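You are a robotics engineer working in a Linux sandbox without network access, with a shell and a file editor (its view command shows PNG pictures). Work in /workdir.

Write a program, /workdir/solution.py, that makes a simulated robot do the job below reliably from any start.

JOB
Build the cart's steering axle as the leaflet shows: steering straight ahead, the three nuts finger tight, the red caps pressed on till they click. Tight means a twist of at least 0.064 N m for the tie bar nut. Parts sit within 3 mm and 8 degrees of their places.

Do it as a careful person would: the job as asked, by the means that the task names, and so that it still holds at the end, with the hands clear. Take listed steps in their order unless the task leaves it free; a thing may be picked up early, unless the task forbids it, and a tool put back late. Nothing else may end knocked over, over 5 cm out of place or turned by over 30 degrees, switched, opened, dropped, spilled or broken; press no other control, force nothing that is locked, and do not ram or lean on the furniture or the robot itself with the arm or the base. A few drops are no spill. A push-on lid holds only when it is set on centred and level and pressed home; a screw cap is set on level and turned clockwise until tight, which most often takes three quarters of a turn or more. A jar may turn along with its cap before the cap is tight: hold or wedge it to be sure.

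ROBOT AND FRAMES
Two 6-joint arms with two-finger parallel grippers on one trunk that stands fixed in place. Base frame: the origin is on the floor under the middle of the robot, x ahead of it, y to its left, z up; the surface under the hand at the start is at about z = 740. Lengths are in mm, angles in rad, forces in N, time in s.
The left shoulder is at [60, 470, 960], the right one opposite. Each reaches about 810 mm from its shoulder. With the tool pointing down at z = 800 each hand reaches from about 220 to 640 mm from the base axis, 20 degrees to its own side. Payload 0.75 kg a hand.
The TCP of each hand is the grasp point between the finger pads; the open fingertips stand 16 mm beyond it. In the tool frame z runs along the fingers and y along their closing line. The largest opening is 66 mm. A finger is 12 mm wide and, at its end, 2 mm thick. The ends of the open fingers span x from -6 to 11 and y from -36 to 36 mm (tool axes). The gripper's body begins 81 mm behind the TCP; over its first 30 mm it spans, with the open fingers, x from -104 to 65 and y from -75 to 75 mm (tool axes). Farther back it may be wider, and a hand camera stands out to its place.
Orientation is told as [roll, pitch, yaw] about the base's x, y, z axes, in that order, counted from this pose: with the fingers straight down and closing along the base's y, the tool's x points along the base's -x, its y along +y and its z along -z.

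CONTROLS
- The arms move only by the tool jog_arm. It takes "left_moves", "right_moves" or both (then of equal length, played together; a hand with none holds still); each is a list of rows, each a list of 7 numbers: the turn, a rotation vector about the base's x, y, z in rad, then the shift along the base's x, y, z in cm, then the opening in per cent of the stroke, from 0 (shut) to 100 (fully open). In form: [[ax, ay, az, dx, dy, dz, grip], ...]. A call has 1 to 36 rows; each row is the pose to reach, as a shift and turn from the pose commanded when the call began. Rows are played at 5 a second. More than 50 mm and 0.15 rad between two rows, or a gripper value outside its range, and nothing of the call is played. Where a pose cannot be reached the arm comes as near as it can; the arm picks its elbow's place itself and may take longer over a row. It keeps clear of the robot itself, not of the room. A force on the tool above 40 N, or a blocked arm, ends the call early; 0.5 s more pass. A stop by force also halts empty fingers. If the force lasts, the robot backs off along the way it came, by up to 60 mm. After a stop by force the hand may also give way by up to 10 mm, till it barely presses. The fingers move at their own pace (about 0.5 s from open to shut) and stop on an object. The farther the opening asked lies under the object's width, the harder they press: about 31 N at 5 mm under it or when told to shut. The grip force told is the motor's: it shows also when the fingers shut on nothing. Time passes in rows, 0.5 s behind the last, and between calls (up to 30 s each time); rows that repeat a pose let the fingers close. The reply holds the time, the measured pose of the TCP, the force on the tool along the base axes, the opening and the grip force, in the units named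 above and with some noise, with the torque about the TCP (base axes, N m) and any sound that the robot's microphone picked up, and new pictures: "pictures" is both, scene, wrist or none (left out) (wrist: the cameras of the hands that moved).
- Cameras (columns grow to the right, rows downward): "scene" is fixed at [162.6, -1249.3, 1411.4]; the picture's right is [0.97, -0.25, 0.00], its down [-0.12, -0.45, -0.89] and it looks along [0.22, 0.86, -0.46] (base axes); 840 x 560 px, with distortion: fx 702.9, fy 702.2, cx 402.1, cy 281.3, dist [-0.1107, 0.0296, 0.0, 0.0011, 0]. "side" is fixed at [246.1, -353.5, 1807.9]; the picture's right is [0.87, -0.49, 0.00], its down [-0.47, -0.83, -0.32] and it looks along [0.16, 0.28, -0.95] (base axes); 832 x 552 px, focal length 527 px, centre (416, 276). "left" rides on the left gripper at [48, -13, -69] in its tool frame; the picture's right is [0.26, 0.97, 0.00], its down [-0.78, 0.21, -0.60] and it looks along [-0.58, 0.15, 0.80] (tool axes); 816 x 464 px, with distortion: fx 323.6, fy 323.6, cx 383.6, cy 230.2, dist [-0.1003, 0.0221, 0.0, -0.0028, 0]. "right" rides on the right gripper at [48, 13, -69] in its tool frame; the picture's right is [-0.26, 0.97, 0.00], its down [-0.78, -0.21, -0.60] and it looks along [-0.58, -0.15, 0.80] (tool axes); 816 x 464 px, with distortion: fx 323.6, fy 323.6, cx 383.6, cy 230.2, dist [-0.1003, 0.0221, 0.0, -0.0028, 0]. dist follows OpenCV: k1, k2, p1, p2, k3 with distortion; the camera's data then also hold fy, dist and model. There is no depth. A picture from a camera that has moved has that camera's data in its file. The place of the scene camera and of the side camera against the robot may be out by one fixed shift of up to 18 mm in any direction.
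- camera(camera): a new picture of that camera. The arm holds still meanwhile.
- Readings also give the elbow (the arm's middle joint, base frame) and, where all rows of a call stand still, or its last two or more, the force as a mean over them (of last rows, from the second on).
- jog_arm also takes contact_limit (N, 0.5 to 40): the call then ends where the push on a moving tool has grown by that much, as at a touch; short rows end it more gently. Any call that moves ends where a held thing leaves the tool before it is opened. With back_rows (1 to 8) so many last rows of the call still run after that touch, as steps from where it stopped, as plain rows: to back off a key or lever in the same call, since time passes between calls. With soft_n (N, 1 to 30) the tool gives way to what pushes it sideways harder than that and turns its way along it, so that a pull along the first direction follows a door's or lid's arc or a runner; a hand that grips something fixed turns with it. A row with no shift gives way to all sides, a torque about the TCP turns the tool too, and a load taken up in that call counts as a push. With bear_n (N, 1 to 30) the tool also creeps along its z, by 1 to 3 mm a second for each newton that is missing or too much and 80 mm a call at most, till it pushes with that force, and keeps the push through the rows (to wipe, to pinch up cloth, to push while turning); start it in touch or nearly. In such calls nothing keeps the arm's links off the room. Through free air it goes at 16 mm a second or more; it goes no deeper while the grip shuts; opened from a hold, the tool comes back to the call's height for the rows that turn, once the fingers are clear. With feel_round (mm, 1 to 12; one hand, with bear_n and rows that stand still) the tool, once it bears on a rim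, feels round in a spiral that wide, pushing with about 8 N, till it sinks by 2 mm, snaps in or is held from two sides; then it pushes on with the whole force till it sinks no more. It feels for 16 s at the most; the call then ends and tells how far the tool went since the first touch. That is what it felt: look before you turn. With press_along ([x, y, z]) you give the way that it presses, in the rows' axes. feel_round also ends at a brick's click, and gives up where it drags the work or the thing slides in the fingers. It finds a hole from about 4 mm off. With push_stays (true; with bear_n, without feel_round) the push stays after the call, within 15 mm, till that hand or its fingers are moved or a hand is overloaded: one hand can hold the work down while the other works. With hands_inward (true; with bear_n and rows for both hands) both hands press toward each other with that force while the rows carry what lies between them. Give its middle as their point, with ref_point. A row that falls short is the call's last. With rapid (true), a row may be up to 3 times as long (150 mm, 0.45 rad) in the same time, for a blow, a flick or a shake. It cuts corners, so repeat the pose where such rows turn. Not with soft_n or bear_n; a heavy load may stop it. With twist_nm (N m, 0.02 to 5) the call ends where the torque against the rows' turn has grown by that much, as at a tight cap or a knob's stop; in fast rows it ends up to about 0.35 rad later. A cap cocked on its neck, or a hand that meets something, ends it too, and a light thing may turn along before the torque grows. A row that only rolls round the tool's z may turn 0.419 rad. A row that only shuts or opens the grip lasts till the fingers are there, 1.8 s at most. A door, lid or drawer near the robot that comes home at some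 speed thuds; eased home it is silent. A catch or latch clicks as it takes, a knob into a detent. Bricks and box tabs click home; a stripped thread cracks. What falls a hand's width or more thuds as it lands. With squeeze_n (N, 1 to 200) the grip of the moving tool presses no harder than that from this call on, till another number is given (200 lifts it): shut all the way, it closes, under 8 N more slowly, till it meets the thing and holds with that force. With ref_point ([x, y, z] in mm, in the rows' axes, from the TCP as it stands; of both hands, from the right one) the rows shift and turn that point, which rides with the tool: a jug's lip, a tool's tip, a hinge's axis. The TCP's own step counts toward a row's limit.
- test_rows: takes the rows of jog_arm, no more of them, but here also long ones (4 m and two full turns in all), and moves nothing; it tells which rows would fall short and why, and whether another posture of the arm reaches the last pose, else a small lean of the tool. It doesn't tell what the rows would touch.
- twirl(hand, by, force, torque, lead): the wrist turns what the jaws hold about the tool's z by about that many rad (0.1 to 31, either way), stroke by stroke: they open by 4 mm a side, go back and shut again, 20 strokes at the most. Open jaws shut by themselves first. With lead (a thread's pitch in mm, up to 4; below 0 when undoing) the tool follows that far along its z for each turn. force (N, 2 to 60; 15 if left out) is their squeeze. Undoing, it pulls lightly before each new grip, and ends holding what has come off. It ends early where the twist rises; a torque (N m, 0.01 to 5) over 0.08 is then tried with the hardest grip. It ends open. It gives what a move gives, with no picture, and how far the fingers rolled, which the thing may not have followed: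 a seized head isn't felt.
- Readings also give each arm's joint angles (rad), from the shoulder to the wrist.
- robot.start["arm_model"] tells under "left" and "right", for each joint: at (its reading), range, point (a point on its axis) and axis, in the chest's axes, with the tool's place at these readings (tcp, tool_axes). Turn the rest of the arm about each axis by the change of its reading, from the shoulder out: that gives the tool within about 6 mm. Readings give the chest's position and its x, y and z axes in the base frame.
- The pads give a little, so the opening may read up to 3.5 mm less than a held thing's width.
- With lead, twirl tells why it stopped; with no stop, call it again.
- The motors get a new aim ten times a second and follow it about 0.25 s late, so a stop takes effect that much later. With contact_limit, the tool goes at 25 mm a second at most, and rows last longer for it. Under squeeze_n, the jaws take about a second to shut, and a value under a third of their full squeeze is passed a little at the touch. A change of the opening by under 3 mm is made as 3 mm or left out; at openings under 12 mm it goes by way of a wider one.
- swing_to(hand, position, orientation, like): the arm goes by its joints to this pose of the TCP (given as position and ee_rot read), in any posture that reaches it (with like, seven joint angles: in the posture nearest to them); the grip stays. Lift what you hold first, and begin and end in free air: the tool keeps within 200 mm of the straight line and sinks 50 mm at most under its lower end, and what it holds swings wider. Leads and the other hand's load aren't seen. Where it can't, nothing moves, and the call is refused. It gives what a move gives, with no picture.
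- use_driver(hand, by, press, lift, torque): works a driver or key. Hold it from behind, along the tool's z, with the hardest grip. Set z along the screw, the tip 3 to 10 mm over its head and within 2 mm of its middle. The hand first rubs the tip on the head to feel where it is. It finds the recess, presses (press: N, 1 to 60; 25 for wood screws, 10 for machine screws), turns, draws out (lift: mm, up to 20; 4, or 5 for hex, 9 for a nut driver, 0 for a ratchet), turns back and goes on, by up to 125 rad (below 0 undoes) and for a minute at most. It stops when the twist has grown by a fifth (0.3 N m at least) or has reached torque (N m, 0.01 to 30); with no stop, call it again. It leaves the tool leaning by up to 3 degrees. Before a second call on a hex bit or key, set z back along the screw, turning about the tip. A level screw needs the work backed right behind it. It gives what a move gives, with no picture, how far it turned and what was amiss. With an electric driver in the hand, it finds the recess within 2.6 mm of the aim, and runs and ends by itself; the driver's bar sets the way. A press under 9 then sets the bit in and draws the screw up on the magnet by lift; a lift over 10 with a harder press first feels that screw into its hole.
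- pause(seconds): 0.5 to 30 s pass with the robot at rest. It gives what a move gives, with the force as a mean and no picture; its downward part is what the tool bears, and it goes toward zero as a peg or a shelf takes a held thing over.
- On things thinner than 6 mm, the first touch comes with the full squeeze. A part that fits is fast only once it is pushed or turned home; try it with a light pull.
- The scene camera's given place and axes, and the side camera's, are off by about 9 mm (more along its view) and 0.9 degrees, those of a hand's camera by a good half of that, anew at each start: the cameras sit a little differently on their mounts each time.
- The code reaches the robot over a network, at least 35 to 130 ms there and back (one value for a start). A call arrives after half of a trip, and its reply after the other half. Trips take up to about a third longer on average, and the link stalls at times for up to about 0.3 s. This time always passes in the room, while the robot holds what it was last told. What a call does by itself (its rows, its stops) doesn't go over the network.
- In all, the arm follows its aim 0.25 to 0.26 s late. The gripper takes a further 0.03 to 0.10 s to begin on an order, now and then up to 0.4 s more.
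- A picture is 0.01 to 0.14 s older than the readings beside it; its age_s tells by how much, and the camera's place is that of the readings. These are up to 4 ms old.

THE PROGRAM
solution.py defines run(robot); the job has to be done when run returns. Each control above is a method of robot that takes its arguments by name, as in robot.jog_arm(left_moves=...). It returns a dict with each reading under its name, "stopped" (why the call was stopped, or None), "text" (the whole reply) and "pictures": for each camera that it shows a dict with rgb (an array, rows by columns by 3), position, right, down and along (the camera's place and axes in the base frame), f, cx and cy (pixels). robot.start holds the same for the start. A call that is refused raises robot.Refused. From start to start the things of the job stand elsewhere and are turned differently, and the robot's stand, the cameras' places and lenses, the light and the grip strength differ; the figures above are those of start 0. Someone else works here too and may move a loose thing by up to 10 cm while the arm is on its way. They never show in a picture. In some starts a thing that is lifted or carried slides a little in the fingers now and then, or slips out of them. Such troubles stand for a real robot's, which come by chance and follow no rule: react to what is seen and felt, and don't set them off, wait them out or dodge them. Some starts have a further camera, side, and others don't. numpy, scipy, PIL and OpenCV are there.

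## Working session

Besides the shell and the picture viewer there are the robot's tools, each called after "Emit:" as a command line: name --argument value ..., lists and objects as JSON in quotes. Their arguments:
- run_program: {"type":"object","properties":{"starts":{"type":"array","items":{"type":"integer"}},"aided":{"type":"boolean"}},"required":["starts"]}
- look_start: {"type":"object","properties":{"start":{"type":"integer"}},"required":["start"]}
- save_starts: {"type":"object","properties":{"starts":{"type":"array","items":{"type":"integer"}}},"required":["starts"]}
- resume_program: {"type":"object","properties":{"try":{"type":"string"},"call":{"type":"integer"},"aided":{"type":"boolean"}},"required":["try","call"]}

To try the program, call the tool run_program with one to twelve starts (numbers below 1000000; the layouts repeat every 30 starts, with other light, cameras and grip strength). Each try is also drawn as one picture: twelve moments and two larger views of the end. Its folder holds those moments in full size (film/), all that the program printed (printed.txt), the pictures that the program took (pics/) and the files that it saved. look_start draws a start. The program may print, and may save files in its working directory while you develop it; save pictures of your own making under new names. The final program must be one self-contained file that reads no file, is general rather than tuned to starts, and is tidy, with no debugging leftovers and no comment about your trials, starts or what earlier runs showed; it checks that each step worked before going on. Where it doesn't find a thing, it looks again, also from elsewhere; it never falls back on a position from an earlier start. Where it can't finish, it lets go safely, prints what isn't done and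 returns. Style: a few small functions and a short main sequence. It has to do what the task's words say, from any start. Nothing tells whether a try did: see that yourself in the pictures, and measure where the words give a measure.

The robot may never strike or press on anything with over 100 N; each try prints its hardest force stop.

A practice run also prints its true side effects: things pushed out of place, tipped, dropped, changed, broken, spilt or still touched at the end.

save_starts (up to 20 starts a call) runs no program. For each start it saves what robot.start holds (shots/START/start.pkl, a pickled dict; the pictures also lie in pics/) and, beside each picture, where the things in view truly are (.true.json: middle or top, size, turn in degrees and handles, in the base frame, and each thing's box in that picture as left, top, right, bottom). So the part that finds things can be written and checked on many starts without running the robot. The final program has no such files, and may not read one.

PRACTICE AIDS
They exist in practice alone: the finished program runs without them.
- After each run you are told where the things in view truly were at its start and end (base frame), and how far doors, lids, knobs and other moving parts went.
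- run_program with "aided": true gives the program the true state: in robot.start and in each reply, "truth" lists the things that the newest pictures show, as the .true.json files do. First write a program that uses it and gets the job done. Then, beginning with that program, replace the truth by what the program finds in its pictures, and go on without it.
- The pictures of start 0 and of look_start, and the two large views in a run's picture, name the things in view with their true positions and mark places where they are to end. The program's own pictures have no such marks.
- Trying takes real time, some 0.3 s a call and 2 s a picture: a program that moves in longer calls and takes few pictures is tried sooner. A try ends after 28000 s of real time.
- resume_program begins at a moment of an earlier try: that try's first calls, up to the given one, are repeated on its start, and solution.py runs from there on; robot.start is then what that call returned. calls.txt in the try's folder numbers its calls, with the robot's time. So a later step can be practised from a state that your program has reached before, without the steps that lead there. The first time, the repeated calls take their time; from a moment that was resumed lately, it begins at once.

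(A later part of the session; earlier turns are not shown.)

```bash
cd /workdir && cat src/d_arm.py src/e_calibration.py src/g_moving.py
```

```text
# ---------------------------------------------------------------- the arms

UPPER_ARM, FOREARM, HAND = 305.94, 300.0, 200.0
LOWEST = np.array([-2.9, -1.2, 0.45, -1.9, 0.35, -2.9])
HIGHEST = np.array([2.9, 1.39, 2.7, 1.9, 2.1, 2.9])
FRICTION = np.array([1.5, 12.0, 5.5, 2.0, 2.5, 1.5]) / 1000
SAG = np.array([0, 12.0, 5.0, 0, 5.0, 0]) / 1000
STROKE = 66.0


def forward(q):
    """The tool's pose from the shoulder at one set of joint angles, or at many."""
    waist, lift, bend, twist, pitch, roll = q.T[..., None]
    upper = turn(Z * waist) @ turn(Y * lift)
    forearm = upper @ turn(Y * bend)
    tool = forearm @ turn(Z * twist) @ turn(Y * pitch) @ turn(Z * roll)
    return pose(upper[..., 2] * UPPER_ARM + forearm[..., 2] * FOREARM + tool[..., 2] * HAND, tool)


def backward(T):
    """The joint angles for one tool pose from the shoulder, or for many."""
    x, y, z = np.moveaxis(T[..., :3, 3] - HAND * T[..., :3, 2], -1, 0)
    waist = np.arctan2(y, x)
    bend = np.arccos(np.clip((x * x + y * y + z * z - UPPER_ARM ** 2 - FOREARM ** 2) / (2 * UPPER_ARM * FOREARM), -1, 0.93))
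    lift = np.arctan2(np.hypot(x, y), z) - np.arctan2(FOREARM * np.sin(bend), UPPER_ARM + FOREARM * np.cos(bend))
    forearm = Rotation.from_euler('ZY', np.stack([waist, lift + bend], -1).reshape(-1, 2)).as_matrix()
    M = np.swapaxes(forearm, -1, -2).reshape(T[..., :3, :3].shape) @ T[..., :3, :3]
    return np.stack([waist, lift, bend, np.arctan2(M[..., 1, 2], M[..., 0, 2]), np.arccos(np.clip(M[..., 2, 2], -1, 1)),
                     np.arctan2(M[..., 2, 1], -M[..., 2, 0])], -1)


def gap(T, goal):
    """The shift and the turn from a pose to a goal."""
    return np.r_[goal[:3, 3] - T[:3, 3], turn_of(goal[:3, :3] @ T[:3, :3].T)]


def hand_points(width):
    """Points on the outside of a hand that is this far open, in the tool's frame."""
    return np.vstack([BODY_SKIN] + [(FINGER_SKIN + Y * width / 2) * (1, side, 1) for side in FINGERS])


class Arm:
    """An arm with its camera. Its errors are the shoulder's place and the offsets of joints, fingers and camera."""

    def __init__(self, robot, hand):
        self.robot, self.hand, self.side = robot, hand, 1 if hand == 'left' else -1
        self.mounted = np.add(robot.start['chest position'], robot.start['arm_model'][hand]['point'][1])
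        self.errors = np.r_[self.mounted - (430, 0, 752), np.zeros(15)]
        self.width, self.slack, self.parked = STROKE, np.zeros(6), False
        self.load, self.held = None, None
        self.read(robot.start)
        self.anchor()
        self.mount = self.look().mount

    def read(self, reply):
        self.reply, self.opening = reply, reply[self.hand + '_opening']
        rotation = Rotation.from_euler('xyz', reply[self.hand + '_ee_rot']).as_matrix() @ DOWN
        self.told = pose(reply[self.hand + '_position'], rotation)
        self.q = backward(shifted(self.told, -self.mounted))

    def anchor(self):
        """Reckons the command from the reading, as it stands in free air."""
        self.command = self.q - SAG + FRICTION * self.slack

    @property
    def shoulder(self):
        return self.errors[:3]

    @property
    def lead(self):
        return self.command - self.q - FRICTION * self.slack

    @property
    def carried(self):
        return self.tool() @ self.held

    def tool(self, q=None, errors=None):
        """The tool's true pose."""
        errors = self.errors if errors is None else errors
        return shifted(forward((self.q if q is None else q) + errors[3:9]), errors[:3]) @ pose(errors[9:12])

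    def joints(self, T):
        """The readings at which the tool truly has this pose."""
        return backward(pose(-self.shoulder) @ T @ pose(-self.errors[9:12])) - self.errors[3:9]

    def reaches(self, T):
        q = self.joints(T)
        return ((q > LOWEST) & (q < HIGHEST)).all(-1)

    def slope(self, held):
        """How a held frame shifts and turns with each joint."""
        now = self.tool() @ held
        return np.array([gap(now, self.tool(self.q + step) @ held) for step in np.eye(6) * 1e-4]).T * 1e4

    def camera(self, view, errors=None):
        errors = self.errors if errors is None else errors
        return self.tool(view.q, errors) @ view.mount @ nudge(errors[12:])

    def place_view(self, view):
        view.camera, view.tool = self.camera(view), self.tool(view.q)
        view.fingers = [(FINGERS[side], view.tool @ pose(Y * side * view.opening / 2)) for side in FINGERS]

    def hand_points(self, width=None):
        """Points on the outside of the hand and of what it holds, in the tool's frame."""
        points = hand_points(self.width if width is None else width)
        return points if self.load is None else np.vstack([points, carry(self.held, self.load.kind.skin)])

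    def look(self):
        """The picture of the last reply, or else a new one."""
        if self.hand not in self.reply['pictures']:
            self.play([self.command], pictures='wrist')
        picture = self.reply['pictures'][self.hand]
        axes = Rotation.from_matrix(np.array([picture['right'], picture['down'], picture['along']]).T).as_matrix()
        view = View(picture, self.q, self.opening, inverse(self.told) @ pose(picture['position'], axes))
        self.place_view(view)
        return view

    def play(self, commands, **options):
        """Plays joint commands as rows."""
        start = forward(self.command)
        steps = [gap(start, forward(command)) for command in commands]
        rows = [[*step[3:], *step[:3] / 10, 100 * self.width / STROKE] for step in steps]
        self.read(self.robot.jog_arm(**{self.hand + '_moves': np.array(rows).tolist()}, **options))
        self.command, self.parked = commands[-1], False
        whole = not self.reply['stopped'] and not any('out of reach' in key for key in self.reply)
        if not whole:
            self.anchor()
        return whole

    def follow(self, path, rest=1, picture=False, lead=None):
        """Moves through joint readings, with the commands leading by the sag and the friction."""
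        lead = self.lead if lead is None else lead
        commands, last = [self.command], self.q
        for q in path:
            self.slack, last = np.clip(self.slack + (q - last) / 0.001, -1, 1), q
            command = q + lead + FRICTION * self.slack
            poses = forward(np.linspace(commands[-1], command, 7))
            steps = 6 * np.array([gap(a, b) for a, b in zip(poses, poses[1:])])
            count = int(max(norm(steps[:, :3], axis=1).max() / 45, norm(steps[:, 3:], axis=1).max() / 0.135)) + 1
            commands += list(np.linspace(commands[-1], command, count + 1)[1:])
        commands = commands[1:]
        while len(commands) > 22:
            if not self.play(commands[:22]):
                return False
            commands = commands[22:]
        return self.play(commands + commands[-1:] * rest, **({'pictures': 'wrist'} if picture else {}))

    def line(self, start, goal, step):
        """Joint readings along a straight line."""
        way = gap(start, goal)
        shares = np.linspace(0, 1, int(max(norm(way[:3]) / step, norm(way[3:]) / 0.1)) + 2)[1:]
        return [self.joints(pose(start[:3, 3] + way[:3] * s, turn(way[3:] * s) @ start[:3, :3])) for s in shares]

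    def slide(self, goal, step=10.0, **options):
        return self.follow(self.line(self.tool(), goal, step), **options)

    def trim(self, goal, held=np.eye(4), tolerance=0.3, tries=4):
        """Brings a held frame over its goal by small moves, mostly of the wrist, which has little friction."""
        weights, costs = np.diag([10, 10, 0.7, 60, 60, 200.0]), np.diag([40, 500, 500, 40, 40, 40.0])
        for _ in range(tries):
            miss = gap(self.tool() @ held, goal)
            if norm(miss[:2]) < tolerance and abs(miss[2]) < 1.5 and abs(miss[5]) < tolerance / 60:
                break
            slope = weights @ self.slope(held)
            self.follow([self.q + np.linalg.solve(slope.T @ slope + costs ** 2, slope.T @ weights @ miss)])

    def grip(self, width, **options):
        self.width = float(np.clip(width, 0, STROKE))
        self.play([self.command] * 4, **options)
# ---------------------------------------------------------------- finding the jig and the arms' errors

ERROR_SPREAD = np.array([30, 30, 10] + [0.06] + [0.04] * 5 + [0.6] * 3 + [5] * 3 + [0.008] * 3)


def find_beam(view):
    """Where the beam's dark shape lies in a picture: how well it matches, and its pose."""
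    cell, half = 3.0, 110
    ground = (np.mgrid[-half:half + 1, -half:half + 1] * cell).reshape(2, -1).T
    points = np.c_[ground, np.full(len(ground), 12.0)]
    pixels = view.pixels(points)
    seen = view.inside(pixels) & np.isinf(cast(view.eye, unit(points - view.eye), view.fingers)[0])
    dark = TESTS['black'](*view.colours(pixels.reshape(2 * half + 1, -1, 2))) > 0
    image, best = ((dark - 0.1) * seen.reshape(dark.shape)).astype('f4'), (0, None)
    for yaw in np.arange(-0.3, 0.31, 0.04):
        ahead, y = ((np.mgrid[-66:67, -70:71] * cell).transpose(1, 2, 0) @ turn(Z * yaw)[:2, :2]).transpose(2, 0, 1)
        x, y = abs(ahead), abs(y)
        tube, tabs = (x < 13) & (y < 165), (x > 15) & (x < 50) & (abs(y - 85) < 16)
        around = (x < 60) & (y < 195) & ((x > 25) | (y > 180)) & ((x > 54) | (abs(y - 85) > 26))
        bar = (abs(ahead - 152) < 25) & (y < 150)
        shape = (tube + 2.0 * tabs - 0.5 * around + 0.4 * bar).astype('f4')
        scores = cv2.filter2D(image, -1, shape, borderType=cv2.BORDER_CONSTANT) / shape.clip(0).sum()
        if scores.max() > best[0]:
            best = scores.max(), pose((*ground[scores.argmax()], 0), turn(Z * yaw))
    return best


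def fit_errors(arm, views, prior, reaches):
    """Fits the arm's errors to the edges of the jig and of its own fingers. Gives the share that fits in each view."""
    for reach in reaches:
        found = []
        for view in views:
            arm.place_view(view)
            scene = [(JIG, np.eye(4))]
            view_reach = reach if view is views[-1] or reach < 4 else 4
            found.append((view.edges(JIG, np.eye(4), scene, view_reach),
                          [view.edges(solids[:1], T, scene, 1.5 * view_reach) for solids, T in view.fingers]))

        def misses(errors):
            parts = []
            for view, (jig, tips) in zip(views, found):
                camera, tool = arm.camera(view, errors), arm.tool(view.q, errors)
                parts.append(view.misses(jig, np.eye(4), camera))
                parts += [0.4 * view.misses(tip, tool @ pose(Y * side * view.opening / 2), camera) for side, tip in zip(FINGERS, tips)]
            return np.concatenate(parts)
        arm.errors = solve(misses, arm.errors, prior, ERROR_SPREAD, max(reach / 3, 0.6), 5)[0]
    for view in views:
        arm.place_view(view)
    return np.array([(abs(view.misses(jig, np.eye(4))) < 1.2).sum() / max(len(jig[0]), 50) for view, (jig, _) in zip(views, found)])

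# ---------------------------------------------------------------- moving about and looking

RAISE = np.array([0, -1.0, 0, 0, 1.0, 0])
PARKING = pose((250, 0, -10), DOWN)


class Trouble(Exception):
    """A step did not go as it should, and may be tried again."""


class Stuck(Exception):
    """The job cannot be finished."""


def travel(bench, arm, goal, picture=False):
    """Takes the tool to a pose, over everything that stands between, once the other arm is out of the way."""
    for other in bench.arms:
        if other is not arm and not other.parked:
            park(bench, other)
    hop(bench, arm, goal, picture)


def hop(bench, arm, goal, picture=False):
    relief, points = bench.relief(arm.load), arm.hand_points()
    way = np.linspace(arm.q, arm.joints(goal), 30)
    for lift in np.arange(0, 0.5, 0.02):
        if relief.clearance(carry(arm.tool(way + lift * RAISE), points), 9).min() > 16:
            break
    if not arm.follow([way[0] + lift * RAISE, way[-1] + lift * RAISE, way[-1]] if lift else [way[-1]], picture=picture):
        raise Trouble(f'the {arm.hand} arm was stopped on its way')


def park(bench, arm):
    hop(bench, arm, shifted(PARKING, arm.shoulder))
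    arm.parked = True


def look_at(bench, arm, place, distance, earlier=(), floor=45):
    """A picture of a place, with the hand turned otherwise than at the earlier tool poses."""
    bearing = np.arctan2(*(place - arm.shoulder)[1::-1])
    angles = np.mgrid[bearing:bearing + 1, -0.6:0.31:0.15, -1.6:1.61:0.2].reshape(3, -1).T
    rotations = np.tile(Rotation.from_euler('ZYZ', angles).as_matrix() @ DOWN, (4, 1, 1))
    sights, further = rotations @ unit(np.array([-0.25, 0.1 * arm.side, 0.96])), np.repeat([1, 1.15, 1.35, 1.7], len(angles))
    tools = pose(place - sights * (distance * further)[:, None] - rotations @ arm.mount[:3, 3], rotations)
    cost = 4 * further - 2 * -sights[:, 2] + 0.1 * norm(arm.joints(tools) - arm.q, axis=1)
    for tool in earlier:
        apart = Rotation.from_matrix(rotations @ tool[:3, :3].T).magnitude()
        cost += np.exp(-apart / 0.5) + np.exp(-angle_between(sights, place - carry(tool, arm.mount[:3, 3])) / 0.3)
    clear = bench.relief(arm.load).clearance(carry(tools, arm.hand_points()), 18) > floor
    cost[~(clear & arm.reaches(tools))] = np.inf
    if np.isinf(cost.min()):
        raise Trouble(f'the {arm.hand} hand cannot look at {place.round()}')
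    travel(bench, arm, tools[cost.argmin()], picture=True)
    return arm.look()


def find_jig(bench, arm):
    """Places the arm roughly against the jig. Gives a view of the beam and what was known of the arm's errors before."""
    views, found = [], []
    for x, y in ((0, 0), (0, 40), (-60, 0), (60, 0), (0, -80), (0, 100)):
        views.append(look_at(bench, arm, np.array([x, y * arm.side, 0.0]), 320, [view.tool for view in views], 70))
        found.append((*find_beam(views[-1]), views[-1]))
        score, beam_pose, view = max(found, key=lambda entry: entry[0])
        if score > 0.6 or (score > 0.45 and len(views) > 2):
            prior = arm.errors - np.r_[beam_pose[:3, 3], np.zeros(15)]
            arm.errors[:3] = carry(inverse(beam_pose), arm.shoulder)
            arm.errors[3] -= yaw_of(beam_pose)
            return view, prior
    raise Stuck(f'the {arm.hand} camera does not find the beam')


def calibrate(bench, arm):
    """Learns the arm's errors from views of the jig, which then go on over this arm's half of the table."""
    view, prior = find_jig(bench, arm)
    views = [view]
    fit_errors(arm, views, prior, (20, 12, 7, 4))
    for x, y, distance in SURVEY:
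        place = np.array([x, y * arm.side, 0.0])
        views.append(look_at(bench, arm, place, distance, [view.tool for view in views if view.aims_near(place)]))
        fit_errors(arm, views, prior, (20, 12, 7, 4) if len(views) < 5 else (10, 5))
    if np.median(fit_errors(arm, views, prior, (3, 2.5))) < 0.4:
        raise Stuck(f"the {arm.hand} camera's pictures do not fit the jig")
    bench.views += views


SURVEY = [(0, 60, 280), (0, 100, 240), (40, 40, 260), (0, 130, 180), (0, 85, 180), (130, 150, 260), (-90, 160, 240), (-90, 180, 240),
          (140, 260, 260), (150, 400, 280), (120, 420, 280), (-60, 400, 260), (-60, 380, 260)]
```

```bash
cd /workdir && cat src/f_finding.py
```

```text
# ---------------------------------------------------------------- finding the parts

class Part:
    def __init__(self, kind, T):
        self.kind, self.pose, self.fitted = kind, T, False

    @property
    def middle(self):
        return carry(self.pose, self.kind.middle)

    @property
    def tilt(self):
        return angle_between(self.pose[:3, 2], Z)


def disc(radius):
    return cv2.getStructuringElement(cv2.MORPH_ELLIPSE, (2 * max(1, round(radius)) + 1,) * 2)


class Relief:
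    """The height of a scene over a grid."""
    CELL, CORNER, SHAPE = 1.5, np.array([-260.0, -760.0]), (500, 1014)

    def __init__(self, scene, base=None):
        self.heights = np.full(self.SHAPE, TABLE_TOP, 'f4') if base is None else base.heights.copy()
        self.grown = {0: self.heights}
        for solids, T in scene:
            for solid in solids:
                cells = self.cells(carry(T, solid.corners))
                region = tuple(slice(low, high + 1) for low, high in zip(cells.min(1), cells.max(1)))
                ground = np.mgrid[region].reshape(2, -1).T * self.CELL + self.CORNER
                eye = np.r_[ground.mean(0), 1e5]
                rays = unit(np.c_[ground, np.zeros(len(ground))] - eye)
                tops = eye[2] + rays[:, 2] * cast(eye, rays, [([solid], T)])[0]
                self.heights[region] = np.maximum(self.heights[region], tops.reshape(self.heights[region].shape))

    def cells(self, points):
        cells = ((points[..., :2] - self.CORNER) / self.CELL).round().astype(int)
        return np.moveaxis(cells.clip(0, np.array(self.SHAPE) - 1), -1, 0)

    def under(self, points, margin=0):
        """The greatest height within a margin of each point."""
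        if margin not in self.grown:
            self.grown[margin] = cv2.dilate(self.heights, disc(margin / self.CELL))
        return self.grown[margin][tuple(self.cells(points))]

    def clearance(self, points, margin=0):
        return (points[..., 2] - self.under(points, margin)).min(-1)


JIG_RELIEF = Relief([(JIG[1:], np.eye(4))])


class Patch:
    """The piece of a picture round a place, as evidence for colours: 1 for, -1 against, 0 if explained or hidden."""
    SIZE = 101

    def __init__(self, view, middle, radius, scene):
        self.eye, self.distance, self.scale = view.eye, norm(middle - view.eye), (self.SIZE - 1) / 2 / radius
        self.axes = righting(view.eye - middle)
        grid = (np.mgrid[:self.SIZE, :self.SIZE].reshape(2, -1).T - self.SIZE // 2) / self.scale
        points = middle + grid @ self.axes[:2]
        far, met = cast(view.eye, unit(points - view.eye), scene + view.fingers)
        self.far, self.met = (a.reshape(self.SIZE, -1) for a in (far, met))
        pixels = view.pixels(points).reshape(self.SIZE, -1, 2)
        self.inside = view.inside(pixels) & (norm(view.flat(points), axis=1) < 1.8).reshape(self.SIZE, -1)
        self.stretch = norm(points - view.eye, axis=1).reshape(self.SIZE, -1) / self.distance
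        self.channels, self.images = view.colours(pixels), {}
        wood = max(WOOD_COLOURS, key=lambda wood: (self.met == wood).sum())
        around = self.channels[:, (self.met == wood) & self.inside & (self.channels[0] > 50)]
        if around.shape[1] > 2000:
            gains = np.median(around[0] / np.maximum(around, 1), 1) * WOOD_COLOURS[wood] / WOOD_COLOURS[wood][0]
            self.channels *= gains.clip(0.85, 1.2)[:, None, None]

    def evidence(self, colour):
        if colour not in self.images:
            image = TESTS[colour](*self.channels).clip(-1, 1)
            alike = np.isin(self.met, [colour, 'paper', 'hand', 'mirror', ''] + LOOKALIKES.get(colour, []))
            image = np.where(cv2.dilate(alike.astype('u1'), disc(1.5 * self.scale)), image.clip(None, 0), image)
            closed = cv2.morphologyEx((image > 0).astype('u1'), cv2.MORPH_CLOSE, disc(self.scale * (6 if colour == 'brass' else 1)))
            image = np.where(ndimage.binary_fill_holes(closed), image.clip(0.7), image)
            self.images[colour] = cv2.GaussianBlur(image.astype('f4'), (0, 0), 0.8)
        return self.images[colour]

    def project(self, points):
        """The cells that points fall on, and whether they can be seen."""
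        local = (points - self.eye) @ self.axes.T
        cells = (local[..., :2] * (self.distance * self.scale / -local[..., 2:]) + self.SIZE / 2).astype(int)
        cells = tuple(np.moveaxis(cells.clip(0, self.SIZE - 1), -1, 0))
        return cells, self.inside[cells] & (self.far[cells] > self.stretch[cells] * -local[..., 2] - 8)

    def vote(self, colour, points, areas):
        """The evidence over the area that each set of surface patches covers, and that area."""
        cells, seen = self.project(points)
        covered = (areas @ self.axes[2]).clip(0)
        if colour in ('white', 'rim'):
            covered *= (unit(areas)[..., 2] * 2 + (0.7 if colour == 'white' else -0.3)).clip(0, 1)
        return (self.evidence(colour)[cells] * seen * covered).sum(-1), (covered * np.where(seen, 1, 0.3)).sum(-1)


def agreement(kind, poses, patches):
    """For each pose, the area over which the pictures agree with a part's colours less that where they do not, and its area."""
    total = np.zeros((2, len(poses)))
    for colour, points, areas in kind.marks:
        points, areas = carry(poses, points), areas @ np.swapaxes(poses[:, :3, :3], 1, 2)
        total += np.sum([patch.vote(colour, points, areas) for patch in patches], 0)
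    return total


def posed(kind, middles, rotations):
    return pose(middles - rotations @ kind.middle, rotations)


def rested(kind, poses, relief):
    return shifted(poses, -relief.clearance(carry(poses, kind.skin))[..., None] * Z)


def search(kind, guess, spread, tilts, patches, relief):
    """The pose near a guessed middle, at rest with about one of these tilts, that agrees best with the pictures."""
    random, count = np.random.default_rng(0), 500 if kind.turns > 1 else 2500
    first, last = random.uniform(-np.pi, np.pi, (2, count)) * (0.07 if kind is LEAFLET else 1)
    rotations = Rotation.from_euler('ZYZ', np.c_[first, random.choice(tilts, count), last]).as_matrix()
    poses = rested(kind, posed(kind, guess + random.normal(0, spread / 2, (count, 3)), rotations), relief)
    shift, angle, free = spread / 3, 0.35, Z if len(tilts) == 1 else 1
    for _ in range(9):
        overlap, area = agreement(kind, poses, patches)
        afloat = abs(relief.clearance(carry(poses, kind.skin)))
        best = poses[np.argsort(0.025 * afloat.clip(0, 8) * area.mean() - overlap)[:20]]
        shift, angle, children = shift * 0.7, angle * 0.72, best[(random.random(200) ** 2 * 20).astype(int)]
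        middles = carry(children, [kind.middle])[:, 0] + random.normal(0, shift, (200, 3)) * (1, 1, 0.5)
        children = posed(kind, middles, turn(random.normal(0, angle, (200, 3)) * free) @ children[:, :3, :3])
        floating = 0 if len(tilts) == 1 else 80
        poses = np.concatenate([best, children[:floating], rested(kind, children[floating:], relief)])
    return best[0]


def refine(kind, T, views, scene, spread, reaches, frame=None):
    """Fits a pose to the part's edges, free by a spread of shifts and turns in a frame. Gives it and the share that fits."""
    frame = pose(carry(T, kind.middle)) if frame is None else frame
    change, own = np.zeros(6), inverse(frame) @ T
    for reach in reaches:
        T = frame @ nudge(change) @ own
        edges = [view.edges(kind.solids, T, scene + [(kind.solids, T)], reach) for view in views]

        def misses(six):
            return np.concatenate([view.misses(found, frame @ nudge(six) @ own) for view, found in zip(views, edges)])
        change = solve(misses, change, np.zeros(6), np.maximum(spread, 1e-4), max(reach / 3, 0.6), 5)[0]
    return frame @ nudge(change) @ own, np.exp(-misses(change) ** 2).sum() / max(sum(len(found[0]) for found in edges), 12)


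def flipped(kind, T):
    return T @ pose(Z * kind.height, turn(X * np.pi))


def hollowness(T, views):
    """How much darker the middle of a cap's lower face looks than its rim, in the views that show that face."""
    values = []
    for view in views:
        if unit(T[:3, 3] - view.eye) @ T[:3, 2] > 0.25:
            rings = np.array([np.c_[circle(0, 0, radius), np.zeros(32)] for radius in (4.5, 8.6)])
            inner, outer = view.colours(view.pixels(carry(T, rings)))[0]
            values.append(1 - np.percentile(inner, 25) / max(np.median(outer), 1))
    return values


def right_way_round(kind, T, views):
    """Settles which end of a round part is which."""
    other = flipped(kind, T)
    if kind is CAP:
        votes = [value - 0.2 for value in hollowness(T, views)] + [0.2 - value for value in hollowness(other, views)]
        return T if sum(votes) >= 0 else other
    return other if kind.even and T[2, 2] < 0 else T


def squared(kind, T):
    """The same pose of a round part with its y axis level, or of the tie bar with its ends as they are fitted."""
    if kind is TIE_BAR:
        return T @ pose(rotation=turn(Z * np.pi * (T[0, 0] < 0)))
    return T @ pose(rotation=turn(Z * np.arctan2(T[2, 1], T[2, 0] + 1e-6))) if kind.turns > 6 else T


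def propped(kind, T, relief):
    """Whether there is something that a part at this pose could lean on."""
    points = carry(T, kind.skin)
    return relief.under(points, 3).max() - relief.under(points).min() > 2 and kind is not TIE_BAR


def locate(kind, guess, spread, views, scene, relief):
    """A part's pose near a guessed middle, how well it agrees with the pictures (up to 1) and how much of them it explains."""
    patches, found = [Patch(view, guess, kind.radius + 1.5 * spread, scene) for view in views], []
    for tilts in kind.rests + [kind.slants]:
        level = len(tilts) == 1
        T = search(kind, guess, spread, tilts, patches, relief)
        spreads = [3, 3, 0.4, 0, 0, 0.3] if level else [3, 3, 1.5] + [3 / kind.radius] * 3
        T, share = refine(kind, T, views, scene, spreads, (5, 3, 2))
        overlap, area = agreement(kind, T[None], patches)[:, 0]
        if level or propped(kind, T, relief):
            found.append((T, overlap / max(area, 1), max(overlap, 0) * (share + 0.3) * (1.1 if level else 1)))
        if found[0][1] < -0.3:
            break
    T, score, merit = max(found, key=lambda entry: entry[2])
    return squared(kind, right_way_round(kind, T, views)), score, merit


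def sightings(colour, height, views, scene):
    """The places, most telling first, where the pictures show a colour that the scene does not explain."""
    heat = np.zeros(np.array(Relief.SHAPE) // 4 + 1)
    flat = np.mgrid[-1.5:1.6:0.008, -0.8:0.8:0.008].transpose(1, 2, 0)
    for view in views:
        pixels = view.distort(flat)
        shown = flat[(TESTS[colour](*view.colours(pixels)) > 0.3) & view.inside(pixels)]
        rays = view.rays(shown)
        far, keep = cast(view.eye, rays, scene + view.fingers)[0], True
        for aside in circle(0, 0, 0.01, 4):
            keep &= np.isin(cast(view.eye, view.rays(shown + aside), scene + view.fingers)[1], ['board', 'table']) & (far < 480)
        points = view.eye + rays[keep] * (far[keep] + height / rays[keep, 2])[:, None]
        own = np.zeros_like(heat)
        np.add.at(own, tuple(JIG_RELIEF.cells(points) // 4), (far[keep] * 0.008) ** 2)
        heat += np.sqrt(ndimage.gaussian_filter(own, 4 if colour == 'black' else 1.2))
    peaks = np.argwhere((heat == ndimage.maximum_filter(heat, 5)) & (heat > 1))
    places = (peaks[np.argsort(-heat[tuple(peaks.T)])] * 4 + 1.5) * Relief.CELL + Relief.CORNER
    places = places[(places[:, 0] > -186) & (abs(places[:, 1] + 40) < 600)]
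    return np.c_[places, JIG_RELIEF.under(places) + height]


def best_views(views, place, scene, count):
    """The nearest views that show a place, from different sides."""
    def shows(view):
        around = place + 10 * np.array([Z, X, -X, Y, -Y])
        far = cast(view.eye, unit(around + 6 * Z - view.eye), scene + view.fingers)[0]
        return view.inside(view.pixels(around), 5).all() and (far > norm(place - view.eye) - 30).sum() >= 4
    left, chosen = [view for view in views if shows(view)], []
    while left and len(chosen) < count:
        chosen.append(min(left, key=lambda view: norm(view.eye - place) + sum(
            300 * max(0, 0.5 - angle_between(view.eye - place, other.eye - place)) for other in chosen)))
        left.remove(chosen[-1])
    return chosen


class Bench:
    """The jig and the parts that have been found."""
    WANTED = [(TIE_BAR, 1), (YOKE, 1), (LEFT_KNUCKLE, 1), (RIGHT_KNUCKLE, 1), (DRAWBAR_PIN, 1), (CAP, 3), (SPACER, 3),
              (WASHER, 3), (COLLAR, 3), (NUT, 3)]

    def __init__(self, arms):
        self.arms, self.views, self.beam, self.lost = arms, [], Part(BEAM, np.eye(4)), np.zeros(3)
        self.parts = [Part(LEAFLET, pose((205, -80, 0)))]

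    def of(self, kind):
        return [part for part in self.parts if part.kind is kind]

    def loose(self, kind):
        return [part for part in self.of(kind) if not part.fitted]

    def strike_off(self, part):
        self.parts.remove(part)
        self.lost = part.middle * (1, 1, 0)

    def scene(self, without=None):
        carried = [without] + [arm.load for arm in self.arms]
        return [(JIG, np.eye(4))] + [(part.kind.solids, part.pose) for part in self.parts if part not in carried]

    def relief(self, without=None):
        return Relief(self.scene(without)[1:], JIG_RELIEF)

    def missing(self):
        return [kind for kind, count in self.WANTED if len(self.of(kind)) < count]

    def identify(self, kinds, place, spread, views):
        """Adds the part of one of these kinds that the views show at a place, if any."""
        scene, relief = self.scene(), self.relief()
        views = best_views(views, place, scene, 3)
        if len(views) > 1:
            found = [(*locate(kind, place, spread, views, scene, relief), kind) for kind in kinds]
            T, score, _, kind = max(found, key=lambda entry: entry[2])
            if score > 0.3:
                self.parts.append(Part(kind, T))

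    def take_stock(self, views, kinds):
        """Looks in these views for the parts that are missing."""
        for kind, places in ((TIE_BAR, [BAR_REST]), (WASHER, PEGS)):
            for place in places if kind in kinds and kind in self.missing() else []:
                self.identify([kind], place + kind.middle, 6, views)
        for kind in kinds:
            if kind in self.missing():
                height = 30 if kind is DRAWBAR_PIN else 5
                for place in sightings(kind.colour, height, views, self.scene())[:8]:
                    if kind in self.missing():
                        spread = 40 if kind.turns == 1 else 30 if kind is DRAWBAR_PIN else 12
                        self.identify([rival for rival in self.missing() if rival.colour == kind.colour], place, spread, views)

    def find_leaflet(self):
        guess, scene = LEAFLET.middle + (240, -30, 0), self.scene()[:1]
        views = [best_views(self.views, np.array([225.0, y, 10.0]), scene, 2) for y in (-300, -150, 0, 150, 250)]
        patches = [Patch(view, guess * (1, 1, 0) - 70 * X, 400, scene) for view in dict.fromkeys(sum(views, []))]
        self.of(LEAFLET)[0].pose = search(LEAFLET, guess, 130, [0], patches, Relief([]))
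```

```bash
cd /workdir && cat src/h_planning.py src/i_actions.py
```

```text
# ---------------------------------------------------------------- planning grasps

PAD = np.array([3.4, 0, 13.0])
LEANS = np.arange(-24, 24) * np.pi / 24
HOVER, ROOM, PLAY = 40.0, 12.0, 7.0
SPOTS = [np.array([x, y, 0.0]) for x in (-100, -72, 75, 105) for y in range(-360, 361, 40)]


class Seat:
    """Where a part belongs on another, and how far over that place it has to start."""

    def __init__(self, host, place, rise):
        self.host, self.offset, self.rise = host, pose(place), rise

    @property
    def pose(self):
        return self.host.pose @ self.offset


class Plan:
    """One carry: the hand, its pose at the grasp, the part's width there and its pose where it is let go."""

    def __init__(self, cost, arm, tool, width, goal, final):
        self.cost, self.arm, self.tool, self.width, self.goal, self.final = cost, arm, tool, width, goal, final


@functools.cache
def grasps(kind):
    """Tool poses in the part's frame for each grip and lean, with their widths and costs."""
    points, closings, widths, costs = (np.array(column, float) for column in zip(*kind.grips))
    ahead = unit(np.cross(closings, -Z))
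    rotations = np.stack([ahead, closings, np.cross(ahead, closings)], -1)[:, None] @ turn(Y * LEANS[:, None])
    return pose(points[:, None] - rotations @ PAD, rotations), widths, costs[:, None] + np.minimum(2 * LEANS ** 2, 1)


def access(arm, kind, T, relief, rise, room):
    """For each grasp on a part at this pose, its cost and the tool's pose, at the best of the part's turns."""
    own, widths, _ = grasps(kind)
    spins = pose(rotation=turn(Z * np.arange(kind.turns)[:, None] * 2 * np.pi / kind.turns))
    tools = (T @ spins)[:, None, None] @ own
    costs = np.full(tools.shape[:3], np.inf)
    for grip, width in enumerate(widths):
        able = (tools[:, grip, :, 2, 2] < -0.55) & (abs(tools[:, grip, :, 2, 1]) < 0.45)
        if able.any():
            able[able] = arm.reaches(tools[:, grip][able]) & arm.reaches(shifted(tools[:, grip][able], Z * rise))
        if able.any():
            costs[:, grip][able] = hand_cost(arm, tools[:, grip][able], width + room, relief)
    best = costs.argmin(0)
    return costs.min(0), np.take_along_axis(tools, best[None, ..., None, None], 0)[0]


def hand_cost(arm, tools, width, relief):
    """How awkward these poses are for an open hand: leaning, stretched out, twisted or close to things."""
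    points, q = carry(tools, hand_points(width)), arm.joints(tools)
    body = points[:, :len(BODY_SKIN)]
    cost = 6 * (1 + tools[:, 2, 2]) + 6 * tools[:, 2, 1] ** 2 + 0.1 * q[:, 5] ** 2 + 0.3 * q[:, 3] ** 2 + 2 * (0.7 - q[:, 2]).clip(0)
    cost += 1.0 * (relief.clearance(points, 4.5) < -1) + 1.0 * (relief.clearance(body, 9) < 10)
    return np.where((relief.clearance(points, 1.5) > -1) & (relief.clearance(body, 4.5) > 2), cost, np.inf)


def pair(arm, part, pick, put, slips=(0,), final=False):
    """The best plan with one grasp for both ends, or with leans that differ by a few steps for a tilted release."""
    _, widths, costs = grasps(part.kind)
    totals = np.array([pick[0] + costs + np.roll(put[0], -slip, 1) + 0.4 * slip ** 2 for slip in slips])
    slip, grip, lean = np.unravel_index(totals.argmin(), totals.shape)
    tool = pick[1][grip, lean]
    goal = put[1][grip, (lean + slips[slip]) % len(LEANS)] @ inverse(tool) @ part.pose
    return Plan(totals.min(), arm, tool, widths[grip], goal, final)


def stages(bench, part, seat):
    """Free places on the board, nearest first, with the part standing as it is fitted or a quarter turn nearer to that."""
    kind, relief = part.kind, bench.relief(part)
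    tilt = np.pi / 2 if part.tilt > 2.1 else 0
    yaws = [0] if kind.turns > 6 and not tilt else np.arange(8) * np.pi / 4
    rotations = np.array([turn(Z * yaw) @ turn(Y * tilt) for yaw in yaws])
    spots = sorted(SPOTS, key=lambda spot: norm(spot - seat.pose[:3, 3]) + 0.6 * norm(spot - part.middle))
    poses = rested(kind, np.concatenate([posed(kind, spot, rotations) for spot in spots]), relief)
    points = carry(poses, kind.skin)
    return poses[(abs(relief.under(points, 18)) < 0.5).all(1) & (abs(relief.under(points)) < 0.5).all(1)]


def plan_carry(bench, part, seat, arms=None):
    """The best way to take a part to its seat, or else to a place on the board from which that is easier."""
    kind, around, relief = part.kind, bench.relief(), bench.relief(part)
    picks = {arm: access(arm, kind, part.pose, around, HOVER, ROOM) for arm in arms or bench.arms}
    puts = {arm: access(arm, kind, seat.pose, relief, seat.rise + 10, PLAY) for arm in bench.arms}
    best = min((pair(arm, part, picks[arm], puts[arm], final=True) for arm in picks), key=lambda plan: plan.cost)
    if best.cost < 3 or kind in (TIE_BAR, WASHER):
        return best
    slips, good = range(-3, 4) if kind.turns > 1 else (0,), 0
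    for stage in stages(bench, part, seat)[:160]:
        there = {arm: access(arm, kind, stage, relief, HOVER, ROOM) for arm in bench.arms}
        plan = min((pair(arm, part, picks[arm], there[arm], slips) for arm in picks), key=lambda plan: plan.cost)
        onward = min(pair(arm, part, there[arm], puts[arm]).cost for arm in bench.arms)
        plan.cost += 2 + (onward if stage[2, 2] > 0.5 else min(onward, 20))
        best, good = min(best, plan, key=lambda plan: plan.cost), good + np.isfinite(plan.cost)
        if good > 12:
            break
    return best

# ---------------------------------------------------------------- picking up and putting down

def examine(bench, part, views):
    """Takes a part's pose from fresh views, or strikes it off the bench if they do not show it."""
    T, score, _ = locate(part.kind, part.middle, 6 + part.kind.radius / 6, views, bench.scene(part), bench.relief(part))
    say('examine', part.kind.name, round(score, 2), carry(T, part.kind.middle), 'moved', carry(T, part.kind.middle) - part.middle, 'tilt', round(np.degrees(angle_between(T[:3, 2], Z))))  # dev
    event('examine', part.kind, T, views, bench.parts, bench.parts.index(part))  # dev
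    if score < 0.35:
        bench.strike_off(part)
        raise Trouble(f'the {part.kind.name} is not where it was seen')
    part.pose = T


def approach(bench, part, seat):
    """Looks at a part from two sides, ending over it. Gives the plan to carry it."""
    plan = plan_carry(bench, part, seat)
    arm, hover = plan.arm, shifted(plan.tool, Z * HOVER)
    views = [look_at(bench, arm, part.middle, 125 + 0.6 * part.kind.radius, [hover] * 2, 12)]
    arm.width = min(STROKE, plan.width + 30)
    travel(bench, arm, hover, picture=True)
    examine(bench, part, views + [arm.look()])
    plan = plan_carry(bench, part, seat, [arm])
    say('plan', arm.hand, round(plan.cost, 1), plan.final, plan.goal[:3, 3], 'tilt', round(np.degrees(angle_between(plan.tool[:3, 2], -Z))))  # dev
    if np.isinf(plan.cost):
        raise Trouble(f'no hand can take the {part.kind.name}')
    return plan


def pick_up(bench, part, plan):
    arm, hover = plan.arm, shifted(plan.tool, Z * HOVER)
    arm.width = plan.width + ROOM
    travel(bench, arm, hover)
    arm.slide(shifted(plan.tool, Z * 14))
    arm.trim(shifted(plan.tool, Z * 12), tolerance=0.7, tries=2)
    arm.slide(plan.tool)
    arm.trim(plan.tool, tolerance=1.0, tries=2)
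    say('at grasp', gap(plan.tool, arm.tool()) * [1, 1, 1, 57, 57, 57])  # dev
    arm.grip(0)
    say('gripped', arm.opening, arm.reply[arm.hand + '_gripper_force'], 'of', plan.width)  # dev
    arm.load, arm.held = part, inverse(arm.tool()) @ part.pose
    arm.held[1, 3] = (inverse(plan.tool) @ part.pose)[1, 3]
    arm.slide(hover, picture=True)
    check_hold(bench, arm, plan.width)


def check_hold(bench, arm, width):
    """Makes sure that the part is in the hand, and measures how it lies there."""
    view, kind = arm.look(), arm.load.kind
    if not width - 5 < arm.opening < width + 3:
        raise Trouble(f'the {kind.name} is not between the fingers')
    spread = [2, 0.3, 0.8, 0.01, 0.02, 0.02] if kind.turns > 1 else [2, 0.3, 1.5, 0.03, 0.12, 0.06]
    T, share = refine(kind, arm.carried, [view], bench.scene(), spread, (14, 8, 4, 2.5), arm.tool() @ pose(PAD))
    event('held', kind, T, [view], bench.parts, bench.parts.index(arm.load))  # dev
    held = inverse(arm.tool()) @ T
    say('in hand', round(share, 2), arm.opening, carry(held @ inverse(arm.held), PAD) - PAD, np.degrees(turn_of(held @ inverse(arm.held))))  # dev
    arm.held = held


def let_go(bench, arm, width, rise):
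    part = arm.load
    part.pose, arm.load = arm.carried, None
    arm.grip(width + PLAY)
    arm.slide(shifted(arm.tool(), Z * rise), picture=True)


def lower(arm, goal, **options):
    """Moves the held part straight to a pose. Gives how far over it the part stays."""
    arm.slide(goal @ inverse(arm.held), **options)
    return arm.carried[2, 3] - goal[2, 3]


def set_down(bench, arm, goal, width):
    goal = rested(arm.load.kind, goal, bench.relief())
    travel(bench, arm, shifted(goal, Z * 25) @ inverse(arm.held))
    lower(arm, shifted(goal, Z * 6))
    lower(arm, shifted(goal, -Z))
    say('set down', gap(goal, arm.carried) * [1, 1, 1, 57, 57, 57])  # dev
    part = arm.load
    let_go(bench, arm, width, HOVER)
    examine(bench, part, [arm.look()])


def line_up(bench, plan, seat):
    """Brings the held part just over its seat. Gives its pose in the seat as the camera sees that."""
    arm, host = plan.arm, seat.host
    own = inverse(host.pose) @ plan.goal
    travel(bench, arm, shifted(plan.goal, Z * (seat.rise + 20)) @ inverse(arm.held))
    lower(arm, shifted(plan.goal, Z * (seat.rise + 7)), picture=True)
    check_hold(bench, arm, plan.width)
    scene = bench.scene(host)[host is bench.beam:] + [(arm.load.kind.solids, arm.carried)]
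    T, share = refine(host.kind, host.pose, [arm.look()], scene, [1, 1, 0.5, 0.002, 0.002, 0.01], (5, 3, 2), seat.pose)
    goal = T @ own
    say('host seen', round(share, 2), goal[:3, 3] - plan.goal[:3, 3])  # dev
    arm.trim(shifted(goal, Z * (seat.rise + 4)), arm.held)
    say('lined up', gap(goal, arm.carried) * [1, 1, 1, 57, 57, 57])  # dev
    return goal


def thread(arm, goal, rise):
    """Slides the held part down its pin, feeling round for the pin if it sits on top."""
    lead = arm.lead
    for aside in np.vstack([np.zeros((1, 2)), circle(0, 0, 1.3, 5), circle(0, 0, 2.6, 8)]):
        if aside.any():
            lower(arm, shifted(goal, (*aside, rise + 4)), lead=lead)
            arm.trim(shifted(goal, (*aside, rise + 3)), arm.held)
            lead = arm.lead
        lower(arm, shifted(goal, (*aside, max(rise - 9, -1))), lead=lead)
        say('threading', aside, gap(goal, arm.carried) * [1, 1, 1, 57, 57, 57], 'rise', rise, arm.reply[arm.hand + '_force'])  # dev
        if arm.carried[2, 3] < goal[2, 3] + rise - 3.5:
            break
    else:
        raise Trouble(f'the {arm.load.kind.name} does not go on its pin')
    for _ in range(4):
        over = lower(arm, shifted(goal, -Z))
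        say('down', gap(goal, arm.carried) * [1, 1, 1, 57, 57, 57], arm.reply[arm.hand + '_force'])  # dev
        if over < 2.5:
            return
    raise Trouble(f'the {arm.load.kind.name} sticks on its pin')


def slide_on(bench, plan, seat):
    goal = line_up(bench, plan, seat)
    thread(plan.arm, goal, seat.rise)
    let_go(bench, plan.arm, plan.width, seat.rise + 10)
    return goal


def seek(bench, kind):
    """Looks for a missing part, first round where the last one went missing and then over the whole table."""
    near = min(bench.arms, key=lambda arm: norm(bench.lost - arm.shoulder))
    sweep = [(arm, np.array([x, y * arm.side, 0.0]), 0.8 * distance) for arm in sorted(bench.arms, key=lambda arm: arm is not near)
             for x, y, distance in SURVEY[::-1]]
    views = []
    for arm, place, distance in [(near, bench.lost, distance) for distance in (220, 220, 260, 150)] + sweep:
        views.append(look_at(bench, arm, place, distance, [view.tool for view in views if view.aims_near(place)], 25))
        if len(views) % 2 == 0:
            bench.take_stock(views[-6:], [kind])
        if bench.loose(kind):
            return
    raise Stuck(f'no {kind.name} is to be found')


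def recover(bench, seat):
    """After trouble: lays down what a hand still holds, and strikes off what it has lost."""
    for arm in bench.arms:
        part = arm.load
        if part is not None:
            part.pose = arm.carried
            arm.slide(shifted(arm.tool(), Z * max(10, PIN_TOP + 15 - part.pose[2, 3])))
            if arm.opening > 8:
                lay_aside(bench, arm, seat)
            else:
                arm.load = None
                bench.strike_off(part)


def lay_aside(bench, arm, seat):
    poses = stages(bench, arm.load, seat)
    poses = np.concatenate([poses @ pose(rotation=turn(Z * yaw)) for yaw in np.arange(12) * np.pi / 6])
    tools = poses @ inverse(arm.held)
    costs = np.where(arm.reaches(shifted(tools, Z * HOVER)), hand_cost(arm, tools, arm.opening + PLAY, bench.relief()), np.inf)
    set_down(bench, arm, poses[costs.argmin()], arm.opening)


def fit(bench, kind, seat, method=slide_on):
    """Fetches a part of this kind, by way of the board if need be, and fits it."""
    mark(bench, kind.name)  # dev
    part = None
    for _ in range(14):
        try:
            if not bench.loose(kind):
                seek(bench, kind)
            if part not in bench.loose(kind):
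                part = min(bench.loose(kind), key=lambda part: plan_carry(bench, part, seat).cost)
            plan = approach(bench, part, seat)
            pick_up(bench, part, plan)
            if plan.final:
                part.pose, part.fitted = method(bench, plan, seat), True
                return part
            set_down(bench, plan.arm, plan.goal @ inverse(part.pose) @ plan.tool @ plan.arm.held, plan.width)
        except Trouble as trouble:
            print(f'Trying again: {trouble}.')
            recover(bench, seat)
    raise Stuck(f'the {kind.name} could not be fitted')
```

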